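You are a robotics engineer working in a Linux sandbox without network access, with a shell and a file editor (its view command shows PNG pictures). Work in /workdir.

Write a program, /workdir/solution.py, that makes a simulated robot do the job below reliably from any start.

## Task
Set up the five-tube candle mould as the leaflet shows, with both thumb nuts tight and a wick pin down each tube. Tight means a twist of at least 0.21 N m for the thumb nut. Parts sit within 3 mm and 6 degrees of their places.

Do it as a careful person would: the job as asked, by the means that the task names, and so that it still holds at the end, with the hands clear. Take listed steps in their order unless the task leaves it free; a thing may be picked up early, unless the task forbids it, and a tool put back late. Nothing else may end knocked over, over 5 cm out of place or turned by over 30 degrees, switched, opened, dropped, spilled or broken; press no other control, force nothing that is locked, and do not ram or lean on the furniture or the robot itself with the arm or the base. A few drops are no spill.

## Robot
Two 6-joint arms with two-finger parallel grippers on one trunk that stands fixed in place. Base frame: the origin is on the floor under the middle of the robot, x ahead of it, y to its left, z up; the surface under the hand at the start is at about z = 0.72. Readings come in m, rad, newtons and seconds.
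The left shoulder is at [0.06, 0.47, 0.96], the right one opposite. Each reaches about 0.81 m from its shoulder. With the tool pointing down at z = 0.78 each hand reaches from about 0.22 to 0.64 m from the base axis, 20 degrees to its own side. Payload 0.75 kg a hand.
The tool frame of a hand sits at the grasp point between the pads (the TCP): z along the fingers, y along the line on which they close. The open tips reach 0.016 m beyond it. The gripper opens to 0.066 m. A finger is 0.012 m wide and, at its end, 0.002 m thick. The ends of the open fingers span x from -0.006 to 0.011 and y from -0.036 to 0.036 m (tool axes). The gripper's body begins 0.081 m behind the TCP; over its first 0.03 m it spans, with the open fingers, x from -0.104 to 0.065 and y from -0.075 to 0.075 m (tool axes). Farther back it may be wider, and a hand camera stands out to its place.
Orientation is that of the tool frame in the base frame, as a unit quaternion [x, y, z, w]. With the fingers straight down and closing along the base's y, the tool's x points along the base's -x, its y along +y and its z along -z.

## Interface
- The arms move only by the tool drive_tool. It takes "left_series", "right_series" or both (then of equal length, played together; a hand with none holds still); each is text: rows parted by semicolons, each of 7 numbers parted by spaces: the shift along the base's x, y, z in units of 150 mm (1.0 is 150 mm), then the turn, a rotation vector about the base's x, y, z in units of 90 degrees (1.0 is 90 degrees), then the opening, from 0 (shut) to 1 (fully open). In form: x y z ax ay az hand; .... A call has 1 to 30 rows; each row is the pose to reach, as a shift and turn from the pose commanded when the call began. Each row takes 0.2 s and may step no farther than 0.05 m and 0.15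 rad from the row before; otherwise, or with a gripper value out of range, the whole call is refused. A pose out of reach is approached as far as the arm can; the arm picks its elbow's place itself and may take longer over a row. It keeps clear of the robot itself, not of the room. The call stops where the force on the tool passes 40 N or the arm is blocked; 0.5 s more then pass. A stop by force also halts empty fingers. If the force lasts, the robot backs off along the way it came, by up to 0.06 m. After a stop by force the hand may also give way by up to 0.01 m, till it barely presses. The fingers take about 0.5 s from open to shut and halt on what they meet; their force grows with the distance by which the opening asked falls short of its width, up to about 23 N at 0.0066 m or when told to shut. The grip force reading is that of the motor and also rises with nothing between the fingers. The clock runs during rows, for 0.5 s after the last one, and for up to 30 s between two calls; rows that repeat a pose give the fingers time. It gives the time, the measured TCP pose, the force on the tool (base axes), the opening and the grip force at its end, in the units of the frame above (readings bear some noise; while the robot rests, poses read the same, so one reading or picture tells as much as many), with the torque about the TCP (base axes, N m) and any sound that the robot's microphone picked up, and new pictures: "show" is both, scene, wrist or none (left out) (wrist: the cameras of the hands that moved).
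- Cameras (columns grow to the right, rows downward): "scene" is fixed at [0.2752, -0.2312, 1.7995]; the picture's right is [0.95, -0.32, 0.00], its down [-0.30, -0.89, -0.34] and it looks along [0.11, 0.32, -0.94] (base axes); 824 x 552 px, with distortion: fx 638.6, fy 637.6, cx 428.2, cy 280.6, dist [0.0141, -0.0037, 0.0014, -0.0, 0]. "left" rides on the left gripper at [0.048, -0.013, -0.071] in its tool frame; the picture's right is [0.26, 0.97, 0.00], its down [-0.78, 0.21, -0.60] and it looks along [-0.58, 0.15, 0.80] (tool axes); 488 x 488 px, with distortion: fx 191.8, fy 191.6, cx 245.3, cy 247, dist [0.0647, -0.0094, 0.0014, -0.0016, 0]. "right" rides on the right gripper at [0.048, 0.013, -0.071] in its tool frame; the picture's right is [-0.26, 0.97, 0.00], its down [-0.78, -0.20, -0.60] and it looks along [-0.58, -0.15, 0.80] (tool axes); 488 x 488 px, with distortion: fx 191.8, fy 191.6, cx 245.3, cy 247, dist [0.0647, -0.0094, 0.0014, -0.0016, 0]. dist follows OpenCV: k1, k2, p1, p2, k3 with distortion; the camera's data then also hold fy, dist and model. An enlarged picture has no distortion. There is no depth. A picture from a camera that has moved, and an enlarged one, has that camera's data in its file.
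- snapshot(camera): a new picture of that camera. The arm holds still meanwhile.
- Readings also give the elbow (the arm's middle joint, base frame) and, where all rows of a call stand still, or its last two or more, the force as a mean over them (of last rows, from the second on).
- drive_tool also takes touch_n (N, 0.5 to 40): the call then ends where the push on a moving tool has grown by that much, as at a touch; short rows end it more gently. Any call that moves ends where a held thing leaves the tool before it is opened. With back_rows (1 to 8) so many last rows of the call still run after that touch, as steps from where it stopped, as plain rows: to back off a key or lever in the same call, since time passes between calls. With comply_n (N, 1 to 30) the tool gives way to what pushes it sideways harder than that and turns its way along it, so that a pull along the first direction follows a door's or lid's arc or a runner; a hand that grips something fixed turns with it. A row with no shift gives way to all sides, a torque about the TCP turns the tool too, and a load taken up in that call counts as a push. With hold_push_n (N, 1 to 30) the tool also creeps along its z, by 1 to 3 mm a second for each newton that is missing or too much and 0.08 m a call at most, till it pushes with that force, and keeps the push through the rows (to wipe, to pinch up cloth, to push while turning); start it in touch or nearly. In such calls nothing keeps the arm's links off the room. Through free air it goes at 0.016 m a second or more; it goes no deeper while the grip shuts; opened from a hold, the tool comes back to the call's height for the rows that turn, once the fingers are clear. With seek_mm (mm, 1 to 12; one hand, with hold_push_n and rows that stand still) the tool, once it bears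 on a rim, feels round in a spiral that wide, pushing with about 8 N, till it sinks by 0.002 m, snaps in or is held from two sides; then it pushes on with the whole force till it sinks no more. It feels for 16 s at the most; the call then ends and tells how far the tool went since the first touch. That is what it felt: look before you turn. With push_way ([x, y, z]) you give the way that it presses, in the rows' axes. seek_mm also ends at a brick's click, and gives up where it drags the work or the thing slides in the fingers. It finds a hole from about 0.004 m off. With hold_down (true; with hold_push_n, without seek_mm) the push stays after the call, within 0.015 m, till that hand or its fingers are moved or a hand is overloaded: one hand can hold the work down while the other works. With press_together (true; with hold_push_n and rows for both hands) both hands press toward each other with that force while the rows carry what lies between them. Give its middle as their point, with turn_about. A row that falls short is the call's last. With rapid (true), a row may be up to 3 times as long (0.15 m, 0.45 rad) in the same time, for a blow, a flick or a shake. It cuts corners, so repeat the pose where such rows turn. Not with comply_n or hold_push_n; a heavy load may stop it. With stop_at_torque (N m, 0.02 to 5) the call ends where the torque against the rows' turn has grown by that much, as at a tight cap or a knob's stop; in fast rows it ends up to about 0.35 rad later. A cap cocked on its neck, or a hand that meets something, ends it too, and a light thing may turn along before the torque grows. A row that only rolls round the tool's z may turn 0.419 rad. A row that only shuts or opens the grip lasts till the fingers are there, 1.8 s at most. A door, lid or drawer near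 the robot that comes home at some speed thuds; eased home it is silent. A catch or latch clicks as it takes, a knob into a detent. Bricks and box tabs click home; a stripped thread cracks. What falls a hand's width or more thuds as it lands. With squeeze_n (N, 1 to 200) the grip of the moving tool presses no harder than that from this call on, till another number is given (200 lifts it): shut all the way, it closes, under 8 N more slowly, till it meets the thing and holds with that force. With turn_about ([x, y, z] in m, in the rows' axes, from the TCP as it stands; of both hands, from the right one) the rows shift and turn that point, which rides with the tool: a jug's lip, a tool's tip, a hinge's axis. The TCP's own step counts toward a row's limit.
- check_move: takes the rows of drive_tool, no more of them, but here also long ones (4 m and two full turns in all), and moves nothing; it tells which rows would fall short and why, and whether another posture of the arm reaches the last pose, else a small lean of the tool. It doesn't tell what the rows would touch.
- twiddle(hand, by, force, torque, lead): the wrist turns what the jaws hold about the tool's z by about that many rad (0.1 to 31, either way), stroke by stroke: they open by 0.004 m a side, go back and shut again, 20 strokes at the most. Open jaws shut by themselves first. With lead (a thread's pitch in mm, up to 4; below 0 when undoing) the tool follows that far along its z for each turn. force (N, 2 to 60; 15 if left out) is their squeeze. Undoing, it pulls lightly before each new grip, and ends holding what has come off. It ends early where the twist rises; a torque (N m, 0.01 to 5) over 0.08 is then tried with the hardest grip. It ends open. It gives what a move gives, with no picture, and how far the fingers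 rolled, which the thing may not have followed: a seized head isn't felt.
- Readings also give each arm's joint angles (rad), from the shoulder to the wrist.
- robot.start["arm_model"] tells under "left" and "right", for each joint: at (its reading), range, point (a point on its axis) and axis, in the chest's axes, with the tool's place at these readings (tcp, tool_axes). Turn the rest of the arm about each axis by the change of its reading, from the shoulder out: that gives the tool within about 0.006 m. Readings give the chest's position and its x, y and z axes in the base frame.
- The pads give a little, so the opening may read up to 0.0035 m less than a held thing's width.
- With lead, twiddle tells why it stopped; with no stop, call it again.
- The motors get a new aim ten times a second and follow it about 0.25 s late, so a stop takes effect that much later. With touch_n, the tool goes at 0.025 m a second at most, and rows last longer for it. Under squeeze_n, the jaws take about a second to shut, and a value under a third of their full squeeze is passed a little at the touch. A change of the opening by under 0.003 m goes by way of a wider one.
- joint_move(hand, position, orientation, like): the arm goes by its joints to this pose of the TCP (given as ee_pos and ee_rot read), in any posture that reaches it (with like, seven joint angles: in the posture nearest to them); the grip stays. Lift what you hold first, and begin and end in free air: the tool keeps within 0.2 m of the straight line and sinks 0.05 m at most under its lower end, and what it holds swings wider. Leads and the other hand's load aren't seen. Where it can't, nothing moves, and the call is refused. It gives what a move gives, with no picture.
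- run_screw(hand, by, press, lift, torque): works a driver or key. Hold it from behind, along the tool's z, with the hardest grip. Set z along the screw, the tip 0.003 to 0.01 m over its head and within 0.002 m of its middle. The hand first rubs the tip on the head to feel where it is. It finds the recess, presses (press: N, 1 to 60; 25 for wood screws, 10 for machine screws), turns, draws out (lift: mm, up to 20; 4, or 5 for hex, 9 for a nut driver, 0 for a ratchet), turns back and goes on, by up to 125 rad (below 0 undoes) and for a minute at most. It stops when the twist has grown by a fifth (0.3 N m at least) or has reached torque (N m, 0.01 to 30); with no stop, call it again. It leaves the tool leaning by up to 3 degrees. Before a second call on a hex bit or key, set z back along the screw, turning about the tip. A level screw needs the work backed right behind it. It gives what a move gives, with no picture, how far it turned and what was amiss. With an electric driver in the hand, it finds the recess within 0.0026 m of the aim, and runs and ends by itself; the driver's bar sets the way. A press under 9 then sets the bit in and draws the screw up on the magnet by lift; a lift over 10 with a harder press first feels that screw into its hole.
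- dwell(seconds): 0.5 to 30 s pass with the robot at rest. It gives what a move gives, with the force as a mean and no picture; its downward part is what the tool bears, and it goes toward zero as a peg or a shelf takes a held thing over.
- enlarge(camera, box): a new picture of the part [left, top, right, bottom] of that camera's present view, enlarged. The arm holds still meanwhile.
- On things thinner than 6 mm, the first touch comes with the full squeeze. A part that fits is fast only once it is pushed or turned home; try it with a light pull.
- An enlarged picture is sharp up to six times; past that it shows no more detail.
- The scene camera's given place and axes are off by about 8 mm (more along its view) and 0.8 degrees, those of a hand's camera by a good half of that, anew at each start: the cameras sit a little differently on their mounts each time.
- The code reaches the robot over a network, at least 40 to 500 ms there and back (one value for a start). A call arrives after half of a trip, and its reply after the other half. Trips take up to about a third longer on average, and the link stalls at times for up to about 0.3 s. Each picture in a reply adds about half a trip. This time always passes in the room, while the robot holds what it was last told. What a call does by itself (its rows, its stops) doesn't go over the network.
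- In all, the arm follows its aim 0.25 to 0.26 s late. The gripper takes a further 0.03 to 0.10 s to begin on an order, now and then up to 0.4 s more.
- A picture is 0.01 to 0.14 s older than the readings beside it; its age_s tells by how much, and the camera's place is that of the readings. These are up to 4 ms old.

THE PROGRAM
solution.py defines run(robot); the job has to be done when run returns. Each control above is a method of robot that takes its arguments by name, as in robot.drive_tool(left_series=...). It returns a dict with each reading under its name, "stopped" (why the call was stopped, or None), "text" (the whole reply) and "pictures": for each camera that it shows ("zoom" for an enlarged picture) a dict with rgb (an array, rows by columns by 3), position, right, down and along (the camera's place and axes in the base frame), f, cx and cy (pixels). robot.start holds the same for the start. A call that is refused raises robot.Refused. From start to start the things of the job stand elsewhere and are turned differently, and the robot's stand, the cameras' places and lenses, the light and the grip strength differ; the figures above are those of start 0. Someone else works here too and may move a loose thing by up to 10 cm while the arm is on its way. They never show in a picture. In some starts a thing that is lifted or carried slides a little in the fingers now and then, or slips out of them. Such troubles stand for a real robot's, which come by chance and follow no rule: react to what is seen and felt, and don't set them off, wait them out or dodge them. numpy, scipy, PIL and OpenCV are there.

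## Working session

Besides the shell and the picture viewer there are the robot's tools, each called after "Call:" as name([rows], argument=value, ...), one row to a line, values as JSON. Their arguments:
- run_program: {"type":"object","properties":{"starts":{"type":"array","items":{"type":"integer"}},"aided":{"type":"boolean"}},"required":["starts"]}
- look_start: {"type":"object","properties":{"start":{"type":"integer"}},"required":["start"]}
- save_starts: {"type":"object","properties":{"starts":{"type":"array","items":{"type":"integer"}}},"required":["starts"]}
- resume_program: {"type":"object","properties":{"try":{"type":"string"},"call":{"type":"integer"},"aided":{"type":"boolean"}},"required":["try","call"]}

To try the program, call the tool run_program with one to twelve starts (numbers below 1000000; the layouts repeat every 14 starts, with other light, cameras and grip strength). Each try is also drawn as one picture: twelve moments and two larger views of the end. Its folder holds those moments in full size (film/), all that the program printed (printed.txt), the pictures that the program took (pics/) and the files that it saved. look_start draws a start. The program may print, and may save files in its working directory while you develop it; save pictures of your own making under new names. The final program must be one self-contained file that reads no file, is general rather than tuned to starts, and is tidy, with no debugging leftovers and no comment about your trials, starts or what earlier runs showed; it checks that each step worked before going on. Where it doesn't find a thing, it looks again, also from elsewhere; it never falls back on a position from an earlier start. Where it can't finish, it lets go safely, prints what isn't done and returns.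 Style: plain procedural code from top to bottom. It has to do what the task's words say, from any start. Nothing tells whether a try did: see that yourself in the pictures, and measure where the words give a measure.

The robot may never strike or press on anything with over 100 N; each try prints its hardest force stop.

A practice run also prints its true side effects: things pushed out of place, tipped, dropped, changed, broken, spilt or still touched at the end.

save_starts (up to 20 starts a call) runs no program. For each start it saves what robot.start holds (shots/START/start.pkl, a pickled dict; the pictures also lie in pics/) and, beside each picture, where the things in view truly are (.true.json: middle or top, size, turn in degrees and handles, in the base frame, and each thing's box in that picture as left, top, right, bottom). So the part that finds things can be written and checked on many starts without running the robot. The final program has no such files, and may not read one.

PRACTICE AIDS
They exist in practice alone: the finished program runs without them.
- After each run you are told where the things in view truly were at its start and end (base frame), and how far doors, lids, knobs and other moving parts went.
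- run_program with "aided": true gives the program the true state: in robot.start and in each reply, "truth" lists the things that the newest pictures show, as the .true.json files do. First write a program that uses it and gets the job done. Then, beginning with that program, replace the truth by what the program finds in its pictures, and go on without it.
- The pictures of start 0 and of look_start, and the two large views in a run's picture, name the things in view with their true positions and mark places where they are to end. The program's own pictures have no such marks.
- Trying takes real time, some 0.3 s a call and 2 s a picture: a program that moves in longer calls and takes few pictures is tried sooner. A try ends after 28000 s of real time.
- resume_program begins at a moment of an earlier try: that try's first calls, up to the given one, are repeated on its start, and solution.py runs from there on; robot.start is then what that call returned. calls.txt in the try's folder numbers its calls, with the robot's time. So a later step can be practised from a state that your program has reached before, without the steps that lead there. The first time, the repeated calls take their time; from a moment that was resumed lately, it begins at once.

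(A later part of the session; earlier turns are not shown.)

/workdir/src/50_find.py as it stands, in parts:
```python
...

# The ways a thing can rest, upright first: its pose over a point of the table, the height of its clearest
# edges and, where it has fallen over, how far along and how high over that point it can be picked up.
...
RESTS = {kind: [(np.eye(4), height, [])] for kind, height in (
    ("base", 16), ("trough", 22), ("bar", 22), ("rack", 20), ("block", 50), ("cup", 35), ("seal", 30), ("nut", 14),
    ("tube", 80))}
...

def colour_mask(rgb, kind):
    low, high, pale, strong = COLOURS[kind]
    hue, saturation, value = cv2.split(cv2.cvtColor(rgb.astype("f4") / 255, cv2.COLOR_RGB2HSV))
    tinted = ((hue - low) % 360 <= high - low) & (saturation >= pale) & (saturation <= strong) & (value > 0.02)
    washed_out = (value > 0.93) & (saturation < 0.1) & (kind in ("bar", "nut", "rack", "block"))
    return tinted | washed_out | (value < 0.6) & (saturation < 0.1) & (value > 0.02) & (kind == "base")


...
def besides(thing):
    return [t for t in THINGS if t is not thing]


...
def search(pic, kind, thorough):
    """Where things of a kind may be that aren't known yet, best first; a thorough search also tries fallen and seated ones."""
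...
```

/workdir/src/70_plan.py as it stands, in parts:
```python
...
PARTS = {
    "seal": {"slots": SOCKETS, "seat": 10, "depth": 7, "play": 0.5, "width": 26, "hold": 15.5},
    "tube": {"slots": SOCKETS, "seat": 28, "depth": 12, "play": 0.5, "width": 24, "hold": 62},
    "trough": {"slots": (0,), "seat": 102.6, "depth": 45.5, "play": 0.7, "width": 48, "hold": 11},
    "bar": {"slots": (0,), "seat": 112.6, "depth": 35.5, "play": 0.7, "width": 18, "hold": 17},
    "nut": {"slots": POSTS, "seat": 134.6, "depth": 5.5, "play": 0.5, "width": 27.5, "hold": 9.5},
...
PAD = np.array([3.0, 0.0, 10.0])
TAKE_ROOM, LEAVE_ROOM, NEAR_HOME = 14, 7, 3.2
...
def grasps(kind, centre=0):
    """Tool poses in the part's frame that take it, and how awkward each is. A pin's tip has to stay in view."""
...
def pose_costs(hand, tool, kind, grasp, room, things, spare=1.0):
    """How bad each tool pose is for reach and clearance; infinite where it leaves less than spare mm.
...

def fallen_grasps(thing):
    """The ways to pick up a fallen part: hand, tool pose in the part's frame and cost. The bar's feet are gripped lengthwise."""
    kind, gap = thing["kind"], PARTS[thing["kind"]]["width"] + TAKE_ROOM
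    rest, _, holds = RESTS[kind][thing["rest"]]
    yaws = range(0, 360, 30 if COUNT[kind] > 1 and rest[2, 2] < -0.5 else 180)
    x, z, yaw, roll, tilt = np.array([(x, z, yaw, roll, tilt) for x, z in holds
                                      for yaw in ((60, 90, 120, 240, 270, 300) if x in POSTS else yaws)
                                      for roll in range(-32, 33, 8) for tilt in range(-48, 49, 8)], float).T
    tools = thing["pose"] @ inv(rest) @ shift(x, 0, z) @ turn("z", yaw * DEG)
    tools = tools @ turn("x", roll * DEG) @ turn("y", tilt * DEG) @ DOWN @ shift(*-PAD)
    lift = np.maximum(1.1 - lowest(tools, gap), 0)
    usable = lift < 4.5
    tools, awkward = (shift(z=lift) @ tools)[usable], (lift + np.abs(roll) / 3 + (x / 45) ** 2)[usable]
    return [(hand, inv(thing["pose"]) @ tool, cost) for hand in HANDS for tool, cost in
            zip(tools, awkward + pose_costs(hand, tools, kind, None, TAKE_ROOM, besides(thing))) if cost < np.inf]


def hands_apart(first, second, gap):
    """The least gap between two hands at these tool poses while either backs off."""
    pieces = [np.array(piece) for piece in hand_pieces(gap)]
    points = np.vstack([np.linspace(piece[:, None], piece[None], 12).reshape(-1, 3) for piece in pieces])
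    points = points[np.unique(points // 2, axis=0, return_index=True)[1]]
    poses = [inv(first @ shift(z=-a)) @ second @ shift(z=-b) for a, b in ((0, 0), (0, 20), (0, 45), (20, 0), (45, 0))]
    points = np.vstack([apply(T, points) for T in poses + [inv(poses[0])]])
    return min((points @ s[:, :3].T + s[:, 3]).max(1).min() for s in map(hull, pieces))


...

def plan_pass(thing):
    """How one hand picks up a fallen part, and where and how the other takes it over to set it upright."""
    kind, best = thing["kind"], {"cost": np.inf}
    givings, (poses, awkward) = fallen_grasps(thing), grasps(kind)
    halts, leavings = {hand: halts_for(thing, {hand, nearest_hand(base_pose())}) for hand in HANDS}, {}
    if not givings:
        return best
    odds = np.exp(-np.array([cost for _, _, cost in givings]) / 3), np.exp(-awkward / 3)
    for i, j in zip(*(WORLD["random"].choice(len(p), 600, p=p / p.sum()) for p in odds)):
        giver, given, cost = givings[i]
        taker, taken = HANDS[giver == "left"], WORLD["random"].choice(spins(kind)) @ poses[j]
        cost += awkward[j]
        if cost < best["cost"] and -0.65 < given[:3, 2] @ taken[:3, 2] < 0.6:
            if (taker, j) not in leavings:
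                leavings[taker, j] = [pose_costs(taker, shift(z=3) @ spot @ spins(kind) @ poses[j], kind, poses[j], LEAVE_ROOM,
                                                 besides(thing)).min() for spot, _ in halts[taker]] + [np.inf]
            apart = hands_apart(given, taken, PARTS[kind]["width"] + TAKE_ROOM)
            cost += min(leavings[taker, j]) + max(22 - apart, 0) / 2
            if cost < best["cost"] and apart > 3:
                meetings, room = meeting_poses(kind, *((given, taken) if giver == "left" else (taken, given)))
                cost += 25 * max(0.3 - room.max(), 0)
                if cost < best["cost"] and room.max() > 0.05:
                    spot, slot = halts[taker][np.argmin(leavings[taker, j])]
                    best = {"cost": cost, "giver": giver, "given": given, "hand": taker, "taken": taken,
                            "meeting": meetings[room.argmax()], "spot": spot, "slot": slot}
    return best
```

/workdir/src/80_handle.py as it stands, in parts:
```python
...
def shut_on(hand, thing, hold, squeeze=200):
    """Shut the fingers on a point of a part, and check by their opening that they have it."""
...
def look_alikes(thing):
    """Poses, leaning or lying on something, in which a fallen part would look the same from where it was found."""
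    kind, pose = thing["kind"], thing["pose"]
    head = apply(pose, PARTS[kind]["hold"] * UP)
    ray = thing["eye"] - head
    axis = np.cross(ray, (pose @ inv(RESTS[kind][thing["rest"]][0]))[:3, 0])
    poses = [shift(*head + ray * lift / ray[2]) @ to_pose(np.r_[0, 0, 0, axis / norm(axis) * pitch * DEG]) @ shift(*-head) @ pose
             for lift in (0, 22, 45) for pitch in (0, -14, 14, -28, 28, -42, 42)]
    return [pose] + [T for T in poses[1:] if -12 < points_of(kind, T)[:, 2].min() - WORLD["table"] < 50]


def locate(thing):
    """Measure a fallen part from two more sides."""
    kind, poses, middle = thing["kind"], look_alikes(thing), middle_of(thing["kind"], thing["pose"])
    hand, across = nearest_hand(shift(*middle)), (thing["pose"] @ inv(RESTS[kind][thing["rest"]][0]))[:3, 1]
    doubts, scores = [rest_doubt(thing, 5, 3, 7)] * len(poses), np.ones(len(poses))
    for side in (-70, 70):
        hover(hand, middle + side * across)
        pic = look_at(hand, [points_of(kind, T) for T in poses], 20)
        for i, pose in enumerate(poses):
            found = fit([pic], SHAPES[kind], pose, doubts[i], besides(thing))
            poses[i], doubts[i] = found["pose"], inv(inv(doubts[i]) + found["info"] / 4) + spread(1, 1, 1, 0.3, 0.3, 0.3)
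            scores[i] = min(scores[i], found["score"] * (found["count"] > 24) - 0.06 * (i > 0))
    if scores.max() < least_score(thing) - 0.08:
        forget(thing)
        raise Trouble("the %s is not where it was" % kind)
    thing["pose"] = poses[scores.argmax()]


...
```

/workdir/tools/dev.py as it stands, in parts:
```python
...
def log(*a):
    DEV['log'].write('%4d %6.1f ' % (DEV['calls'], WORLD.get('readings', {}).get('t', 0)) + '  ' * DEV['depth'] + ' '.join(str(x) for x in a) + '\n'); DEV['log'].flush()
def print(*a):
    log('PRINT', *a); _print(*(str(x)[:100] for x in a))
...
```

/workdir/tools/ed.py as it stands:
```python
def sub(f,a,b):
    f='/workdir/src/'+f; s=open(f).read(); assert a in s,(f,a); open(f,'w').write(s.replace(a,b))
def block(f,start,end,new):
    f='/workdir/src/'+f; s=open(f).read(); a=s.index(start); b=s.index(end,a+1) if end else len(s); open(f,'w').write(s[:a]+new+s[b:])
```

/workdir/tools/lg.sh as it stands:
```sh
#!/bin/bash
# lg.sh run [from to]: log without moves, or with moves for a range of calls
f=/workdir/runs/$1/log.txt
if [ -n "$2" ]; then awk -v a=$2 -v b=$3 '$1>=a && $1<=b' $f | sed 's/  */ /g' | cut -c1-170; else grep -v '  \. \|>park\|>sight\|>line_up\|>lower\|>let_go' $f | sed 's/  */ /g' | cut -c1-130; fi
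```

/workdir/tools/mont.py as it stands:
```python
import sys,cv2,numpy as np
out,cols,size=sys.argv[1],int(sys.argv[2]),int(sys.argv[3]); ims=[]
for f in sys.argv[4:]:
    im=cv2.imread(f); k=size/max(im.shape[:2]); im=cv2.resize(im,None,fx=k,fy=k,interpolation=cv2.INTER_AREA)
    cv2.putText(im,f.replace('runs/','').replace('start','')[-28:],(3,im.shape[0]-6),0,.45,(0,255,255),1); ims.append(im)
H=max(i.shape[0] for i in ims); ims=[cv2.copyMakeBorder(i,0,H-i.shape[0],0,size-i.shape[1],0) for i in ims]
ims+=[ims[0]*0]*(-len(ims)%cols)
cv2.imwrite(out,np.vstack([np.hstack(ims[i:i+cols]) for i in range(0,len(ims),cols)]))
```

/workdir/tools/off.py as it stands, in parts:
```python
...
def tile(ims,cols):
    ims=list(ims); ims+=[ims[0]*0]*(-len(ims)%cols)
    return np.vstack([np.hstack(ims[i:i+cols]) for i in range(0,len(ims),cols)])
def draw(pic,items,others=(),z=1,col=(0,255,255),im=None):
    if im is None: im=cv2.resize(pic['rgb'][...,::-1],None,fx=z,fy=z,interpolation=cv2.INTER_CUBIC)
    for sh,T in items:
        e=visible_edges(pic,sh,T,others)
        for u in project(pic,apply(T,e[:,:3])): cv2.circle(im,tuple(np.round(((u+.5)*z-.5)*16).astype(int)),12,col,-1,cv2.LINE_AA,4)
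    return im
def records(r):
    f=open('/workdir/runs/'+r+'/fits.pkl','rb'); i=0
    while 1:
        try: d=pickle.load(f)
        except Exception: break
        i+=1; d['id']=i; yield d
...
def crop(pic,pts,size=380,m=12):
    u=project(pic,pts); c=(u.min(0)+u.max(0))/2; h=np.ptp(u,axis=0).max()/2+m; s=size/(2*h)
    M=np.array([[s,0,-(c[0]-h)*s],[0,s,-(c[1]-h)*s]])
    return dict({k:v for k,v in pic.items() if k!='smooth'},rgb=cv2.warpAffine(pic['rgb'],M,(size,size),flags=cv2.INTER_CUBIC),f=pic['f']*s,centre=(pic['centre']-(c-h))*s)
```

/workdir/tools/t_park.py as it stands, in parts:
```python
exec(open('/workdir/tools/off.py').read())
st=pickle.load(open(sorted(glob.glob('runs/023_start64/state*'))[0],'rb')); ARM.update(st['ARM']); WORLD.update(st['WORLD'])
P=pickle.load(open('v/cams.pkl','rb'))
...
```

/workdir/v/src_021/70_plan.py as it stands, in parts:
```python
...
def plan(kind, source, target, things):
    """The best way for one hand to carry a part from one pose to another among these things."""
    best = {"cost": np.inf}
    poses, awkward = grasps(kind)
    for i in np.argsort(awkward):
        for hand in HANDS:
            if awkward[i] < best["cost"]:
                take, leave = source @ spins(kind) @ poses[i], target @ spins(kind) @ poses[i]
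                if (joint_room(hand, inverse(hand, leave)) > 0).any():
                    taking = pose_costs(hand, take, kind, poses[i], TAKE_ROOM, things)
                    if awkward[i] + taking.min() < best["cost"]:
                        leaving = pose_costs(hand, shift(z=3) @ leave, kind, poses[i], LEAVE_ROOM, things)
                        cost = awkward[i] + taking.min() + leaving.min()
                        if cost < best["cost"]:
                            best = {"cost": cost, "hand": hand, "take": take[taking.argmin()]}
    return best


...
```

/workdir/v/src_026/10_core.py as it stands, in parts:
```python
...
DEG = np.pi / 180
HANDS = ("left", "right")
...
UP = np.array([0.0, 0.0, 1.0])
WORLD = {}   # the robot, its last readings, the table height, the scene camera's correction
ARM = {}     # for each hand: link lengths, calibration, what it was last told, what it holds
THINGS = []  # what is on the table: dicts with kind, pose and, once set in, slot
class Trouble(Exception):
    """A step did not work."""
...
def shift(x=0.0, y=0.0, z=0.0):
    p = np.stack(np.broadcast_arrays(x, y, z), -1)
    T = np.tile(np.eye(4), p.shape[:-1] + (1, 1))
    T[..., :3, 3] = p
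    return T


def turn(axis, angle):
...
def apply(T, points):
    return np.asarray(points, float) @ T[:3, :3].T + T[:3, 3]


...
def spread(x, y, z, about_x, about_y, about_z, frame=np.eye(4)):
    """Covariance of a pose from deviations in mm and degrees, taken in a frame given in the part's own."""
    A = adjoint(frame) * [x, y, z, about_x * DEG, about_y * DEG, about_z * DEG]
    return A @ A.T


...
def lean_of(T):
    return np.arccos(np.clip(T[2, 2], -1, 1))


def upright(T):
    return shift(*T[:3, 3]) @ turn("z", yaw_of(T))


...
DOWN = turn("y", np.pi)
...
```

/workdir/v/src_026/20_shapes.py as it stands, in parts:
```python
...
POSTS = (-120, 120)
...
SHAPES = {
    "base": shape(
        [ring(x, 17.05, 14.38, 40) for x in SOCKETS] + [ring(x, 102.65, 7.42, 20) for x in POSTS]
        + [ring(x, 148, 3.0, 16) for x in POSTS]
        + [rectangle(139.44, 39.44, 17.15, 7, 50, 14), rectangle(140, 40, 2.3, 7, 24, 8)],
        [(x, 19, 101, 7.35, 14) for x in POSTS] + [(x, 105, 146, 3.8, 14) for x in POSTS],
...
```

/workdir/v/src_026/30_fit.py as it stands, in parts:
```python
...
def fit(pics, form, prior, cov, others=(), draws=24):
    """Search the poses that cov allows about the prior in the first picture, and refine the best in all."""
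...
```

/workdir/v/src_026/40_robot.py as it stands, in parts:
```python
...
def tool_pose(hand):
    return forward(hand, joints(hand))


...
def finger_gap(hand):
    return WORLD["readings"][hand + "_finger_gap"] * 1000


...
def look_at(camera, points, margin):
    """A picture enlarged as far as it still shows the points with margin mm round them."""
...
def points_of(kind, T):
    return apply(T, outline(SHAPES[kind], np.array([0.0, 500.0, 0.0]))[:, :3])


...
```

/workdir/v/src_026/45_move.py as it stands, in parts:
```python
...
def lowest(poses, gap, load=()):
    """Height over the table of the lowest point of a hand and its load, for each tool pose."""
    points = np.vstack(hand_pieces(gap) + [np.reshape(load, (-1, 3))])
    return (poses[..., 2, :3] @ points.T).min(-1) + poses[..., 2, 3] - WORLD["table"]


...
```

View /workdir/v/a.jpg

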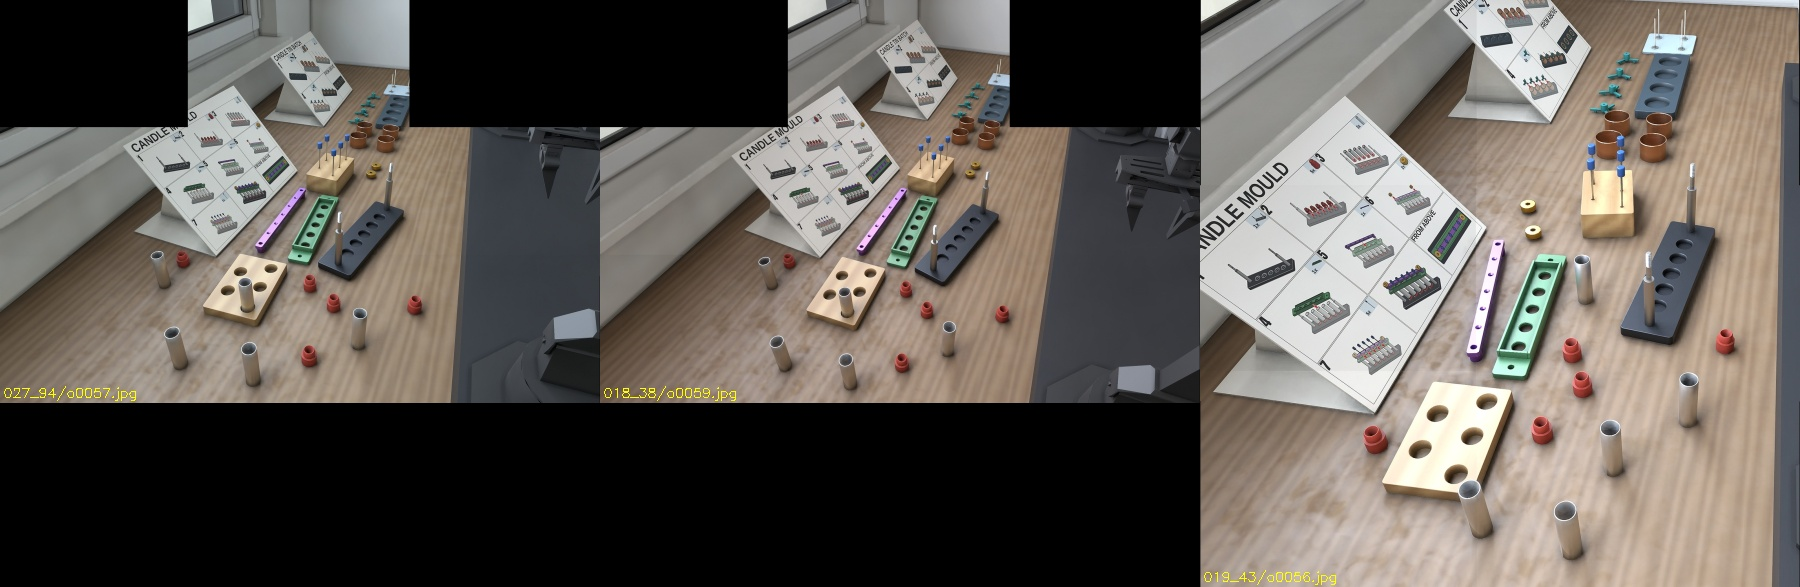

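```bash
cd /workdir; tools/lg.sh 027_start94 92 112 | grep -v "score 0.[0-2]" | cut -c1-130 | tail -32; for x in "94 112" "97 112" "91 128" "93 121" "93 173" "89 200"; do set -- $x; awk -v c=$2 '$1==c && /fit f/' runs/027_start$1/log.txt | tail -1 | grep -o 'f[0-9][0-9][0-9]*' | sed "s#^#runs/027_start$1/#; s#\$#.jpg#"; done > v/l.txt; python3 tools/mont.py v/a.jpg 3 560 $(cat v/l.txt)
```

```text
 92 218.4 . dr l [241.4 82.2 920. ] e [-2. -1.1 2.2] [-1.7 -1.4 -3.6] F [ 1. -1. 3.] Mz -0.16 g 31.6 f 0 
 93 219.4 . dr l [242.9 83.5 918.2] e [-0.5 0.2 0.5] [-0.3 -0.3 -0. ] F [ 0. -0. 3.] Mz -0.11 g 31.6 f 0 
 94 221.7 . dr l [252.2 83.2 790.9] e [-0.2 -0.1 -1.1] [0.4 0.4 0.2] F [-4. 6. 2.] Mz 0.07 g 31.6 f 0 
 95 221.7 fit f051 score 0.62 n 108 d [-1. 0.9 0.8 0.1 0.1 -0.3]
 96 223.4 . dr l [254.5 81.1 765.8] e [ 1.4 -1.5 1.4] [-0.2 -0.5 0. ] F [-0. -1. 2.] Mz 0.01 g 31.6 f 0 
 97 223.4 fit f052 score 0.59 n 129 d [ 0.2 1. -0. 0.4 0.3 -0.4]
 97 223.4 >line_up left [243.9 82.8 744.7]/26 ([ 3. 0. 10.]) 0 1.00 [0.41 0. 0.91]
 98 225.0 . dr l [248. 82.5 754.3] e [ 0. -0.3 0.5] [-0.1 0.1 0.1] F [ 2. -2. 4.] Mz -0.01 g 31.6 f 0 
 99 225.9 . dr l [245.5 82.9 750. ] e [-0.4 0.1 0.7] [ 0. 0. -0.] F [ 2. -2. 3.] Mz 0.0 g 31.6 f 0 
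 100 226.7 . dr l [244.4 83.1 745.9] e [ 0.2 0.2 -0.4] [ 0. -0.3 -0.2] F [-2. 4. 4.] Mz 0.04 g 31.6 f 0 
 101 228.0 . dr l [244.2 82.8 745.9] e [-0.1 0. -0.4] [-0. -0.2 -0.2] F [-3. 5. 3.] Mz 0.13 g 7.7 f 24 
 102 229.6 . dr l [243.9 82.7 766.1] e [-0. -0.1 -3.7] [-0.1 0.3 -0.3] F [ 4. -7. -7.] Mz 0.0 g 7.7 f 23 
 102 229.6 >sight_held left
 103 229.6 fit f057 score 0.37 n 62 d [ 0.3 7.8 -1.3 1.2 -0.7 1.6]
 103 229.6 >pass_over bar@[221. 17. 759.] {cost=12.91 hand=right spot=[ 355. -200. 720.2]/0}
 103 229.6 >park left
 104 232.7 . dr l [241.7 85. 912.3] e [-2.2 2.3 -1.9] [ 0.4 0.2 -0.1] F [-0. 1. -6.] Mz -0.03 g 7.7 f 24 
 105 237.3 . dr l [284. 396.8 956.5] e [ 4. -3.2 6.5] [-0.8 -0.4 1.3] F [ 8. -4. 1.] Mz 0.55 g 8.6 f 24 
 106 242.5 . dr r [ 388. -151.1 1113.7] e [-0.6 0.1 -1.3] [ 0.8 0.1 -0.3] F [-4. -4. -2.] Mz -0.11 g 32.3 f 0 
 107 246.3 . dr l [ 491.4 160.1 1123.5] e [-1.8 3.6 -4.7] [ 1.5 0.1 -0.5] F [-8. 3. -4.] Mz -0.04 g 7.9 f 24 
 108 249.2 . dr l [ 492.1 25.3 1126. ] e [-1.1 -1.2 -2.3] [ 0.3 -0.2 -0.4] F [-9. 9. -5.] Mz -0.18 g 7.9 f 24 
 108 249.2 >sight_held left
 110 253.7 . dr r [ 390.6 -21. 1112.8] e [ 2. 0.2 -2.2] [-0.2 0.2 -0. ] F [ -3. -10. -3.] Mz 0.1 g 32.3 f 0 
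 111 255.9 . dr r [ 388.2 -150.8 1114.6] e [-0.3 0.4 -0.5] [-0. -0.4 0.1] F [4. 8. 2.] Mz -0.1 g 32.3 f 0 
 111 255.9 >park right
 112 261.2 . dr r [ 60.4 -199.5 1002.8] e [0.4 0.5 2.8] [0.3 0. 0.3] F [2. 6. 2.] Mz 0.11 g 32.3 f 0 
 112 261.2 PRINT Setback the bar can't be made out in the fingers
 112 261.2 >survey
 112 261.2 >park left
```

View /workdir/v/a.jpg

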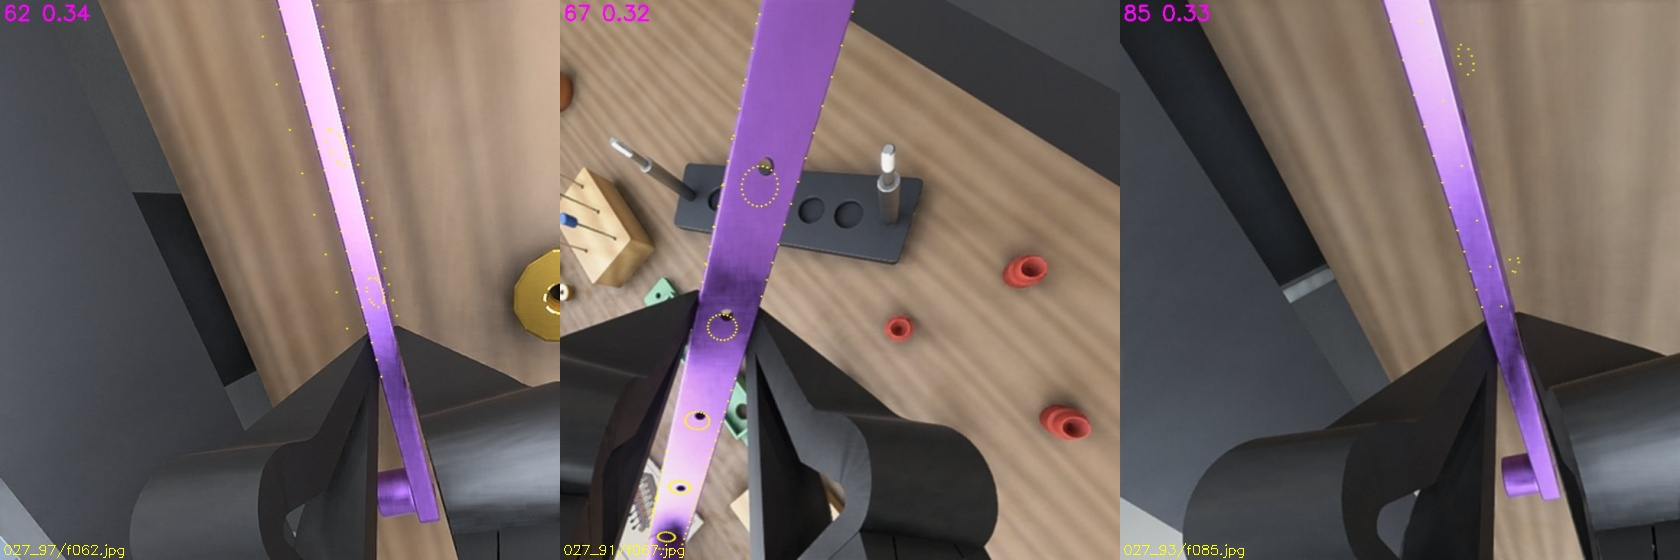

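```bash
cd /workdir; cat > tools/t_pin.py <<'E'
exec(open('/workdir/tools/off.py').read())
st=pickle.load(open(sorted(glob.glob('runs/023_start64/state*'))[0],'rb')); ARM.update(st['ARM']); WORLD.update(st['WORLD'])
cases=[('027',88,310,(439,-184),(438,-248)),('027',89,370,(585,-191),(613,-141)),('027',91,245,(471,-268),(415,-285)),('027',93,250,(515,-301),None),('027',96,245,(594,-144),(632,-188)),('027',97,220,(602,-137),(659,-167)),('026',79,430,(228,-350),(294,-360)),('026',82,240,(323,-319),(375,-289))]
ims=[]
for r,s,c,tip,mid in cases:
    if mid is None: continue
    f=[x for x in sorted(glob.glob('runs/%s_start%d/o*.pkl'%(r,s))) if int(x[-8:-4])>=c-2][0]
    pic,things,tb=pickle.load(open(f,'rb')); THINGS[:]=[t for t in things if t['kind'] in('base','pin','block','rack','cup') and not t.get('skip')]; WORLD.update(table=tb,overview=pic,setbacks=1)
    d=np.subtract(mid,tip); yaw=np.arctan2(d[1],d[0])
    th=dict(kind='pin',rest=1,slot=None,pose=shift(*tip,tb)@turn('z',yaw)@shift(62)@RESTS['pin'][1][0]); THINGS.append(th)
    out=[]
    for drop in (0,1):
        if drop: THINGS[:]=[t for t in THINGS if t['kind']!='pin' or t is th]
        for w in (13,-2):
            PARTS['pin']['width']=w; g=fallen_grasps(th); PARTS['pin']['width']=13
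            out.append('%d/%.0f'%(len(g),min([x[2] for x in g],default=99)))
        out.append('pass %.0f'%plan_pass(th)['cost'])
    print(s,out,flush=True)
    p=np.r_[mid,730]; q=crop(pic,np.array([p+d for d in ([110,110,0],[-110,-110,0],[110,-110,0],[-110,110,0])]),400,0); im=draw(q,[(SHAPES['pin'],th['pose'])]); cv2.putText(im,str(s),(4,24),0,.8,(255,0,255),2); ims.append(im)
cv2.imwrite('v/a.jpg',tile(ims[:5],5))
E
python3 tools/t_pin.py; tools/lg.sh 027_start90 148 154 | cut -c1-120
```

```text
88 ['0/99', '10/7', 'pass inf', '0/99', '45/7', 'pass inf']
89 ['0/99', '0/99', 'pass inf', '0/99', '0/99', 'pass inf']
91 ['12/3', '26/3', 'pass 5', '39/1', '74/1', 'pass 1']
96 ['0/99', '0/99', 'pass inf', '0/99', '0/99', 'pass inf']
97 ['0/99', '0/99', 'pass inf', '0/99', '0/99', 'pass inf']
79 ['21/2', '43/2', 'pass 3', '53/2', '104/2', 'pass 2']
82 ['46/1', '126/1', 'pass 1', '49/1', '131/1', 'pass 1']
 148 290.9 . dr r [ 487.4 -211.2 738.1] e [0.1 0.1 1.2] [ 0. -0.1 0.1] F [-6. -5. 7.] Mz 0.03 g 27.2 f 1 
 149 291.8 . dr r [ 487.8 -211.1 738. ] e [0.4 0.1 1.2] [-0. -0. -0.] F [-10. -8. 10.] Mz 0.13 g 28.1 f 2 
 150 292.8 . dr r [ 487.8 -211.1 738. ] e [ 0. -0. 1.1] [-0. -0. 0.1] F [-9. -6. 12.] Mz 0.06 g 28.3 f 2 
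 151 293.7 . dr r [ 487.8 -211.1 738. ] e [-0. -0. 1.5] [ 0. -0. -0.] F [-11. -7. 13.] Mz 0.11 g 28.1 f 2 
 152 294.8 . dr r [ 487.2 -209.7 736.9] e [-0.7 1.4 0.3] [-0.1 -0.1 0. ] F [ 3. 2. -1.] Mz -0.06 g 6.9 f 0 stopped in ro
 153 296.7 . dr r [ 485. -214. 762.7] e [-2.6 -2.6 1.2] [-0.5 0.4 -0.2] F [ 7. 6. -5.] Mz -0.04 g 1.6 f 22 
 153 296.7 >sight_held right
 154 296.7 fit f086 score 0.57 n 72 d [ 0.2 -0.2 -1. -0. -0.3 -0.1]
 154 296.7 fit f087 score 0.45 n 71 d [ 0.9 0.1 -0.9 -0. -2.3 -0. ]
 154 296.7 fit f088 score 0.31 n 74 d [ 4.4 0.4 -0.4 0.1 -4.5 0.1]
 154 296.7 fit f089 score 0.57 n 73 d [-0.8 -0.5 -1. -0.1 2.1 -0. ]
 154 296.7 >pass_over pin@[ 508. -282. 744.] {cost=5.69 hand=left spot=[454.5 113.3 749.1]/0}
 154 296.7 >park right
```

View /workdir/v/a.jpg

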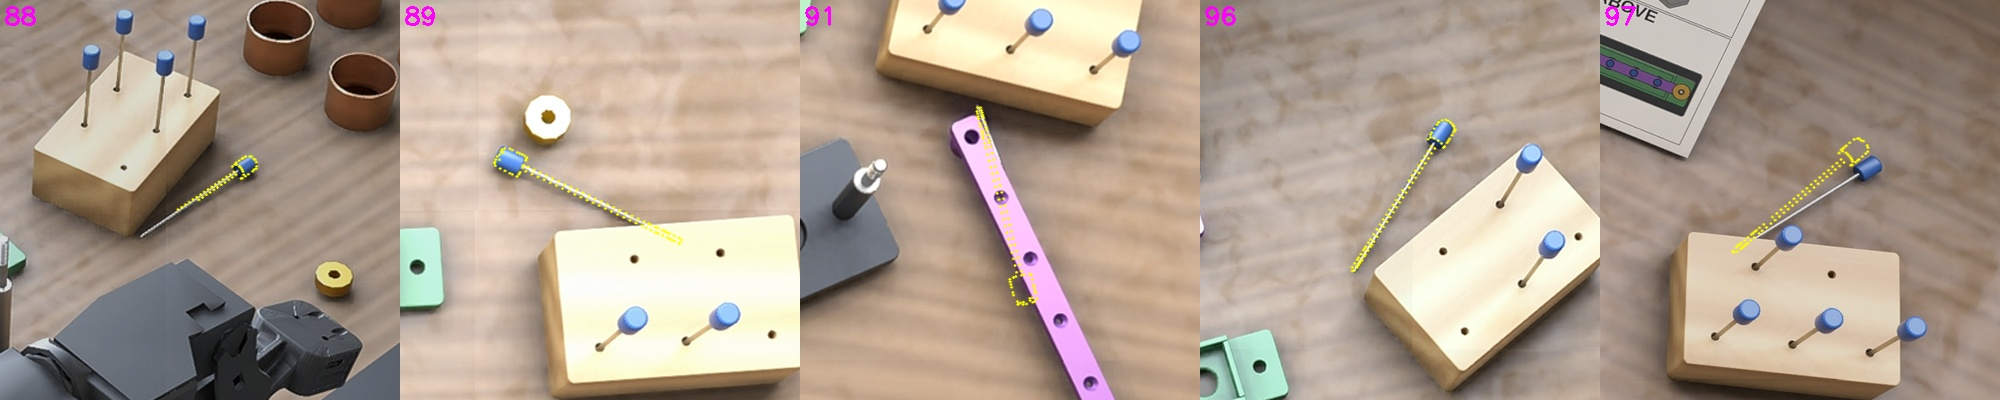

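```bash
cd /workdir; tools/lg.sh 027_start92 | awk '$1>=100 && $1<=147' | grep -v "score 0.[0-3]" | cut -c1-110 | grep -v "^ *1[0-3][0-9] .*n 1[0-9][0-9] " | tail -32; for s in 89 90 92 96; do tools/lg.sh 027_start$s | grep -o 'new bar@[^ ]* *[^m]*' ; done; python3 - <<'E'
exec(open('/workdir/tools/ed.py').read())
block('70_plan.py','def fallen_grasps(','def hands_apart(','''def fallen_grasps(thing, holds):
    """The ways to pick up a fallen part by these holds: hand, tool pose in the part's frame and cost."""
    kind, gap = thing["kind"], PARTS[thing["kind"]]["width"] + TAKE_ROOM
    x, z, yaw, roll, tilt = np.array([(x, z, yaw + half, roll, tilt) for x, z, yaw in holds for half in (0, 180)
                                      for roll in range(-32, 33, 8) for tilt in range(-48, 49, 8)], float).T
    tools = bed_of(thing) @ shift(x, 0, z) @ turn("z", yaw * DEG)
    tools = tools @ turn("x", roll * DEG) @ turn("y", tilt * DEG) @ DOWN @ shift(*-PAD)
    lift = np.maximum(max(points_of(kind, thing["pose"])[:, 2].min() - WORLD["table"] - 1, 1.1) - lowest(tools, gap), 0)
    usable = lift < 4.5
    tools, awkward = (shift(z=lift) @ tools)[usable], (lift + np.abs(roll) / 3 + (x / 45) ** 2)[usable]
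    return [(hand, inv(thing["pose"]) @ tool, cost) for hand in HANDS for tool, cost in
            zip(tools, awkward + pose_costs(hand, tools, kind, None, TAKE_ROOM, besides(thing))) if cost < np.inf]


''')
block('50_find.py','# The ways a thing can rest','def colour_mask(','''# The ways a thing can rest, upright first: its pose over a point of the table, the height of its clearest edges
# and, where it has fallen over, its holds: how far along, how high, and with the fingers turned how far from crosswise.
LYING, ON_SIDE, UPSIDE_DOWN = turn("y", 90 * DEG), turn("x", 90 * DEG), turn("x", 180 * DEG)
RESTS = {kind: [(np.eye(4), height, [])] for kind, height in (
    ("base", 16), ("trough", 22), ("bar", 22), ("rack", 20), ("block", 50), ("cup", 35), ("seal", 30), ("nut", 14),
    ("tube", 80))}
RESTS["pin"] = [(shift(z=4), 126, []),
                (shift(-62, 0, 1) @ turn("y", 87 * DEG), 8, [(x, 6, 0) for x in (-20, -5, 10, 25)])]
RESTS["tube"] += [(shift(-40, 0, 12) @ LYING, 12, [(-32, 12, 0), (-20, 12, 0)])]
RESTS["seal"] += [(shift(-14, 0, 13) @ LYING, 13, [(-10, 13, 0)]),
                  (shift(z=30) @ UPSIDE_DOWN, 29, [(0, 27, yaw) for yaw in range(0, 180, 30)])]
RESTS["nut"] += [(shift(-9, 0, 13.8) @ LYING, 14, [(0, 14, 0)]),
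                 (shift(z=14) @ UPSIDE_DOWN, 12, [(0, 8, yaw) for yaw in range(0, 180, 30)])]
RESTS["bar"] += [(shift(0, 18, 9) @ ON_SIDE, 15, [(x, z, 0) for x in range(-80, 81, 20) for z in (9, 14)]),
                 (shift(z=22) @ UPSIDE_DOWN, 8, [(x, 7, 0) for x in range(-80, 81, 20)]
                  + [(x, 18.5, yaw) for x in POSTS for yaw in (60, 90, 120)])]


def bed_of(thing):
    """The frame on the table over which a thing rests, x along it."""
    return thing["pose"] @ inv(RESTS[thing["kind"]][thing["rest"]][0])


''')
sub('80_handle.py','''(pose @ inv(RESTS[kind][thing["rest"]][0]))[:3, 0]''','''bed_of(thing)[:3, 0]''')
sub('80_handle.py','''(thing["pose"] @ inv(RESTS[kind][thing["rest"]][0]))[:3, 1]''','''bed_of(thing)[:3, 1]''')
sub('70_plan.py','''def plan_pass(thing):
    """How one hand picks up a fallen part, and where and how the other takes it over to set it upright."""''','''def plan_pass(thing, givings):
    """In which of these ways one hand holds a fallen part, and where and how the other takes it over to set it upright."""''')
sub('70_plan.py','''    givings, (poses, awkward) = fallen_grasps(thing), grasps(kind)''','''    poses, awkward = grasps(kind)''')
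s=open('tools/t_pin.py').read()
a=s.index("        for w in (13,-2)"); b=s.index("    print(s,out")
s=s[:a]+"        out.append(' '.join('%d:%.0f'%(y,min([x[2] for x in fallen_grasps(th,[(52,7,y)])],default=99)) for y in range(-75,91,15)))\n"+s[b:]
open('tools/t_pin.py','w').write(s)
E
python3 tools/t_pin.py | head -5
```

```text
 123 246.2 >look_closer [705.88 -96.87 756.82] 106.00
 125 252.6 STOCK gone new missing ['pin']
 125 252.6 >look_closer [450.44 0.82 795.17] 185.00
 128 263.3 fit f165 score 0.75 n 433 d [ 0.2 -0.2 -0. 0. 0.1 -0.1]
 128 263.3 fit f166 score 0.76 n 304 d [-0. 0. -0.2 -0. -0. 0.1]
 128 263.3 fit f176 score 0.55 n 81 d [33.9 -5.4 -2. 0.5 14.9 -0. ]
 128 263.3 STOCK gone new missing ['pin']
 128 263.3 >look_closer [ 640. -130. 720.02] 170
 131 278.7 fit f229 score 0.78 n 91 d [-0.5 1. -0.2 0.5 0.2 0. ]
 131 278.7 STOCK gone new missing ['pin']
 131 278.7 >look_closer [ 640. -380. 720.02] 170
 133 285.4 fit f242 score 0.77 n 92 d [ 1. 0.7 0.1 -0.2 -0.5 0. ]
 133 285.4 fit f243 score 0.73 n 87 d [ 0.2 -0.2 0.1 -0.6 -0.2 -0. ]
 133 285.4 fit f244 score 0.72 n 94 d [-0.2 1.3 0. 0.2 0.1 -0. ]
 133 285.4 fit f249 score 0.45 n 29 d [-0.6 -0.1 1.2 0.5 0.4 -0. ]
 133 285.4 fit f250 score 0.55 n 24 d [-11.4 -2.6 1. -0.1 7.4 0. ]
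 133 285.4 STOCK gone new pin@[ 670. -230. 722.]/87 missing []
 133 285.4 >stand_up pin@[ 670. -230. 722.]
 133 285.4 >locate pin@[ 670. -230. 722.]
 135 291.8 fit f268 score 0.58 n 62 d [ 6.2 -2.9 2.5 -2.9 -5.7 0.2]
 135 291.8 fit f269 score 0.51 n 57 d [-12.3 4.2 2.3 0.1 5.3 -0. ]
 137 295.3 fit f279 score 0.42 n 30 d [-0.5 0.1 -0.1 -0.3 0.9 0. ]
 137 295.3 fit f283 score 0.52 n 78 d [-0.7 -0.3 -0.9 -0.1 0.5 0. ]
 137 295.3 fit f284 score 0.62 n 64 d [-2.8 -1.7 0.4 -0.3 -0.1 0. ]
 137 295.3 fit f286 score 0.40 n 53 d [-0.6 -0.1 2.2 0.9 -1.5 -0. ]
 137 295.3 >plan_pass pin@[ 667. -242. 761.]
 137 295.3 <plan_pass {cost=22.55 hand=left spot=[445.2 80.6 748.6]/0}
 137 295.3 >take right pin@[ 667. -242. 761.] [ 583.9 -268.5 783.7]/21
 140 306.1 fit f289 score 0.60 n 80 d [-0.7 -0. 0.6 0. 0. -0. ]
 142 307.7 fit f290 score 0.61 n 79 d [-1.1 0.2 0. 0.1 0.8 -0. ]
 147 314.3 PRINT Setback the right hand does not get to its place
 147 314.3 >survey
new bar@[250. 225. 730.]/91 
88 ['-75:5 -60:9 -45:5 -30:3 -15:5 0:7 15:18 30:99 45:6 60:4 75:4 90:4', '-75:1 -60:2 -45:3 -30:3 -15:5 0:7 15:7 30:7 45:5 60:4 75:3 90:2']
89 ['-75:99 -60:99 -45:99 -30:99 -15:99 0:99 15:99 30:99 45:99 60:99 75:99 90:99', '-75:99 -60:99 -45:99 -30:99 -15:99 0:99 15:99 30:99 45:99 60:99 75:99 90:99']
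91 ['-75:2 -60:2 -45:2 -30:2 -15:1 0:1 15:1 30:1 45:2 60:2 75:2 90:2', '-75:2 -60:2 -45:2 -30:2 -15:1 0:1 15:1 30:1 45:2 60:2 75:2 90:2']
96 ['-75:99 -60:99 -45:99 -30:99 -15:99 0:99 15:99 30:99 45:99 60:99 75:99 90:99', '-75:99 -60:99 -45:99 -30:99 -15:99 0:99 15:99 30:99 45:99 60:11 75:9 90:99']
97 ['-75:99 -60:99 -45:99 -30:99 -15:99 0:99 15:99 30:99 45:99 60:99 75:99 90:99', '-75:99 -60:99 -45:99 -30:99 -15:99 0:99 15:99 30:99 45:99 60:99 75:99 90:99']Traceback (most recent call last):
  File "/workdir/tools/t_pin.py", line 15, in <module>
    print(s,out,flush=True)
    ~~~~~^^^^^^^^^^^^^^^^^^
BrokenPipeError: [Errno 32] Broken pipe
Exception ignored on flushing sys.stdout:
BrokenPipeError: [Errno 32] Broken pipe
```

```bash
cd /workdir; for f in runs/0{17,18,19,20,21,23,26,27}_*/log.txt; do awk -v n=$(basename $(dirname $f)) '/  \. dr/{ p2=p1; p1=$0; g=$0; sub(/.* g /,"",g); split(g,a," "); if (a[3]>2.9 && a[1]>1 && !h){h=1; t0=$2; z0=$0; sub(/\].*/,"",z0); sub(/.*\[/,"",z0)} else if (a[3]<2.5 && a[1]>1) h=0 } /left the fingers/{ z=p1; sub(/\].*/,"",z); sub(/.*\[/,"",z); zz=p2; sub(/\].*/,"",zz); sub(/.*\[/,"",zz); split(p2,b," "); printf "%s %s %s dt %.1f..%.1f from %s | %s | %s\n", n,$1,$(NF-4),b[2]-t0,$2-t0,z0,zz,z; h=0}' $f; done | sed 's/  */ /g; s/\.[0-9] / /g; s/_start/_/'; tools/lg.sh 027_start92 142 147 | cut -c1-110
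```

```text
018_30 1059 pin dt 26.7..28 from 309 169 871 | 309 171 960 | 309 170 1022.2
018_31 523 bar dt 2.1..5 from 298 -261 747 | 297 -263 772 | 297 -264 893.4
018_31 1006 pin dt 2.3..5 from 571 -297 846 | 570 -298 860 | 572 -296 882.2
018_32 746 nut dt 2.1..4 from 355 -119 738. | 353 -117 756 | 355 -120 869.5
018_35 753 nut dt 1.8..4 from 653 -293 740 | 650 -295 761 | 652 -294 903.4
018_38 1137 pin dt 48.2..50 from 515 -123 846 | 399 122 944 | 398. 128. 931.3
018_38 1340 pin dt 32.0..33 from 562 -203 847 | 409 122 985 | 402 117 936.7
020_48 75 tube dt 4.9..7 from 360 -26 790 | 359 -28 967 | 324 -70 965.6
021_54 533 bar dt 1.8..3 from 436 439 748 | 435 441 772 | 439. 442 868.8
021_60 547 nut dt 0.0..1 from 310. -253 739 | 310. -253 739 | 308 -254 766.2
021_60 844 nut dt 1.9..4 from 357. -120 740 | 355 -119 761 | 356 -120 864. 
021_62 976 pin dt 38.9..40 from 442 -48 874 | 572 -145. 887. | 572 -144 887.1
021_62 1175 pin dt 2.3..3 from 456. 109 883. | 456 109 903 | 456 109 903. 
023_68 519 bar dt 1.8..4 from 476 465 748 | 475 465 772 | 478 465 869.5
023_73 201 seal dt 0.0..1 from 238. 33 758 | 238. 33 758 | 237 32 778.8
023_75 896 pin dt 22.0..23 from 566. -205 848 | 662 -120 862 | 662 -141 861.3
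026_78 459 trough dt 2.1..4 from 543 -61 742 | 540 -64 763 | 541. -63. 766.9
026_87 583 trough dt 3.2..6 from 543 -81 740 | 543 -83 764 | 547 -80 937.5
 142 307.7 fit f290 score 0.61 n 79 d [-1.1 0.2 0. 0.1 0.8 -0. ]
 142 307.7 >line_up right [ 583.2 -268.8 784.3]/21 ([ 3. 0. 10.]) 0 1.00 [-0.04 0.13 0.99]
 143 309.4 . dr r [ 582.5 -265.9 794.3] e [-0.3 1.7 0.1] [0. 0.2 0.2] F [0. 1. 3.] Mz 0.01 g 26.8 f 0 
 144 310.1 . dr r [ 583.1 -266.7 790.6] e [0.1 1.5 1.3] [-0.1 -0.1 0.3] F [1. 1. 4.] Mz 0.0 g 26.8 f 0 
 145 311.5 . dr r [ 584.9 -267.4 790.7] e [1.7 0.9 4.4] [ 0.5 -0.7 -0.4] F [1. 1. 7.] Mz 0.04 g 26.8 f 0 
 146 312.9 . dr r [ 585.2 -267.4 790.5] e [1.7 1.1 4.3] [ 0.2 -0.5 -0. ] F [-7. -2. 11.] Mz 0.0 g 26.7 f 0 
 147 314.3 . dr r [ 585.3 -267.4 790.5] e [1.8 1.1 4.3] [ 0. -0.5 0.1] F [-9. -2. 15.] Mz 0.1 g 26.7 f 0 
 147 314.3 PRINT Setback the right hand does not get to its place
 147 314.3 >survey
 147 314.3 >park left
 147 314.3 >park right
```

```bash
cd /workdir; python3 - <<'E'
exec(open('/workdir/tools/ed.py').read())
block('80_handle.py','def sight_held(','def shut_on(','''def rolled_flat(hand):
    """How the bar may lie in the fingers if they took it aslant and it has rolled flat against them."""
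    in_hand = ARM[hand]["held"]["in_hand"]
    plate = shift(*apply(in_hand, 18 * UP) * [1, 0, 1]) @ turn("y", np.arctan2(-in_hand[2, 0], in_hand[0, 0]))
    rolls = np.array([0, 180]) + 90 * (finger_gap(hand) < 12)
    return [T for T in plate @ turn("x", rolls * DEG) @ shift(z=-18) if lean_of(inv(in_hand) @ T) < 135 * DEG]


def sight_held(hand):
    """Measure how the part lies in the fingers, in which it may have slid up or down."""
    thing = ARM[hand]["held"]
    pic = look_at(hand, points_of(thing["kind"], tool_pose(hand) @ thing["in_hand"]), 25)
    for widen, draws, slides in ((1, 24, (0, -5, -10, 5)), (16, 120, (0,))):
        poses = [shift(z=z) @ pic["tool"] @ thing["in_hand"] for z in slides]
        poses += [pic["tool"] @ T for T in rolled_flat(hand) if thing["kind"] == "bar"]
        fits = [fit([pic], SHAPES[thing["kind"]], T, widen * spread(1.5, 0.4, 1.5, 1, 3, 1, inv(T) @ pic["tool"] @ shift(*PAD)),
                    besides(thing), draws) for T in poses]
        found = max(fits, key=lambda f: f["score"] + 0.03 * (f is fits[0]))
        if found["score"] > 0.36:
            thing.update(pose=found["pose"], in_hand=inv(pic["tool"]) @ found["pose"])
            return
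    raise Trouble("the %s can't be made out in the fingers" % thing["kind"])


''')
E
cat > tools/t_sq.py <<'E'
exec(open('/workdir/tools/off.py').read())
import re
ARM['h']={}
for d in sys.argv[1:]:
    L=open(d+'/log.txt').read().split('\n'); want={}; g=0; nxt=False; cnt=0
    for l in L:
        m=re.search(r' g ([\d.]+) f',l)
        if m: g=float(m.group(1)); nxt=False
        if '>take' in l: cnt=0
        if '>sight_held' in l: nxt=True
        m=re.search(r'fit f(\d+)',l)
        if m and nxt:
            cnt+=1; nxt=False
            if cnt<3: want[int(m.group(1))]=g
    out=[]
    for r in records(os.path.basename(d)):
        if r['id'] in want and len(r['form']['edges'])==len(SHAPES['bar']['edges']):
            pic=r['pic']; ih=inv(pic['tool'])@r['prior']; ARM['h']['held']={'in_hand':ih}; finger_gap=lambda h:want[r['id']]
            for T in rolled_flat('h'):
                a=lean_of(inv(ih)@T)/DEG
                if a>5:
                    f=fit([pic],SHAPES['bar'],pic['tool']@T,spread(1.5,.4,1.5,1,3,1,inv(T)@shift(*PAD)),r['others'])
                    out.append('[%d g%.0f roll%.0f %.2f>%.2f]'%(r['id'],want[r['id']],a,r['result']['score'],f['score']))
    print(d[-2:],*out,flush=True)
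E
(python3 tools/t_sq.py runs/021_start5* runs/027_start9[1347] > v/t1.txt 2>&1 & python3 tools/t_sq.py runs/021_start6* runs/026_start8[0-4] > v/t2.txt 2>&1; wait); cat v/t1.txt v/t2.txt
```

```text
52 [59 g19 roll24 0.77>0.38] [60 g19 roll25 0.73>0.38]
53
54 [63 g18 roll25 0.81>0.45] [64 g18 roll25 0.77>0.47]
55 [59 g17 roll9 0.74>0.76] [60 g17 roll9 0.72>0.74]
56 [70 g18 roll32 0.76>0.49] [71 g18 roll33 0.68>0.46]
57 [59 g17 roll8 0.67>0.70] [60 g17 roll8 0.68>0.68]
58
59 [59 g18 roll8 0.63>0.67] [60 g18 roll7 0.59>0.65]
91 [24 g18 roll33 0.83>0.39] [110 g18 roll31 0.63>0.23] [114 g18 roll67 0.56>0.19] [114 g18 roll113 0.56>0.20] [120 g32 roll8 0.60>0.59] [124 g18 roll7 0.76>0.77]
93 [24 g19 roll33 0.78>0.30] [53 g7 roll24 0.14>0.59] [57 g7 roll24 0.35>0.58] [81 g7 roll33 0.19>0.58] [106 g7 roll33 0.10>0.48]
94 [24 g19 roll25 0.73>0.38] [53 g8 roll24 0.18>0.53] [58 g8 roll23 0.28>0.49] [81 g8 roll25 0.15>0.64] [86 g8 roll22 0.32>0.51] [109 g8 roll33 0.16>0.57]
97 [24 g19 roll25 0.76>0.36] [58 g7 roll25 0.17>0.66] [83 g8 roll25 0.16>0.68] [88 g8 roll23 0.42>0.49]
60 [59 g19 roll25 0.77>0.35] [60 g19 roll25 0.69>0.31]
61 [115 g8 roll123 0.24>0.30] [115 g8 roll57 0.24>0.49] [117 g8 roll123 0.18>0.21] [117 g8 roll57 0.18>0.58]
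62 [64 g19 roll33 0.72>0.37] [65 g19 roll34 0.66>0.39]
63 [59 g19 roll24 0.80>0.64] [60 g19 roll24 0.76>0.52]
80 [1066 g19 roll24 0.72>0.35]
81 [997 g17 roll8 0.68>0.73]
82 [33 g19 roll33 0.65>0.38]
83 [34 g18 roll9 0.77>0.46]
84 [220 g19 roll24 0.64>0.30]
```

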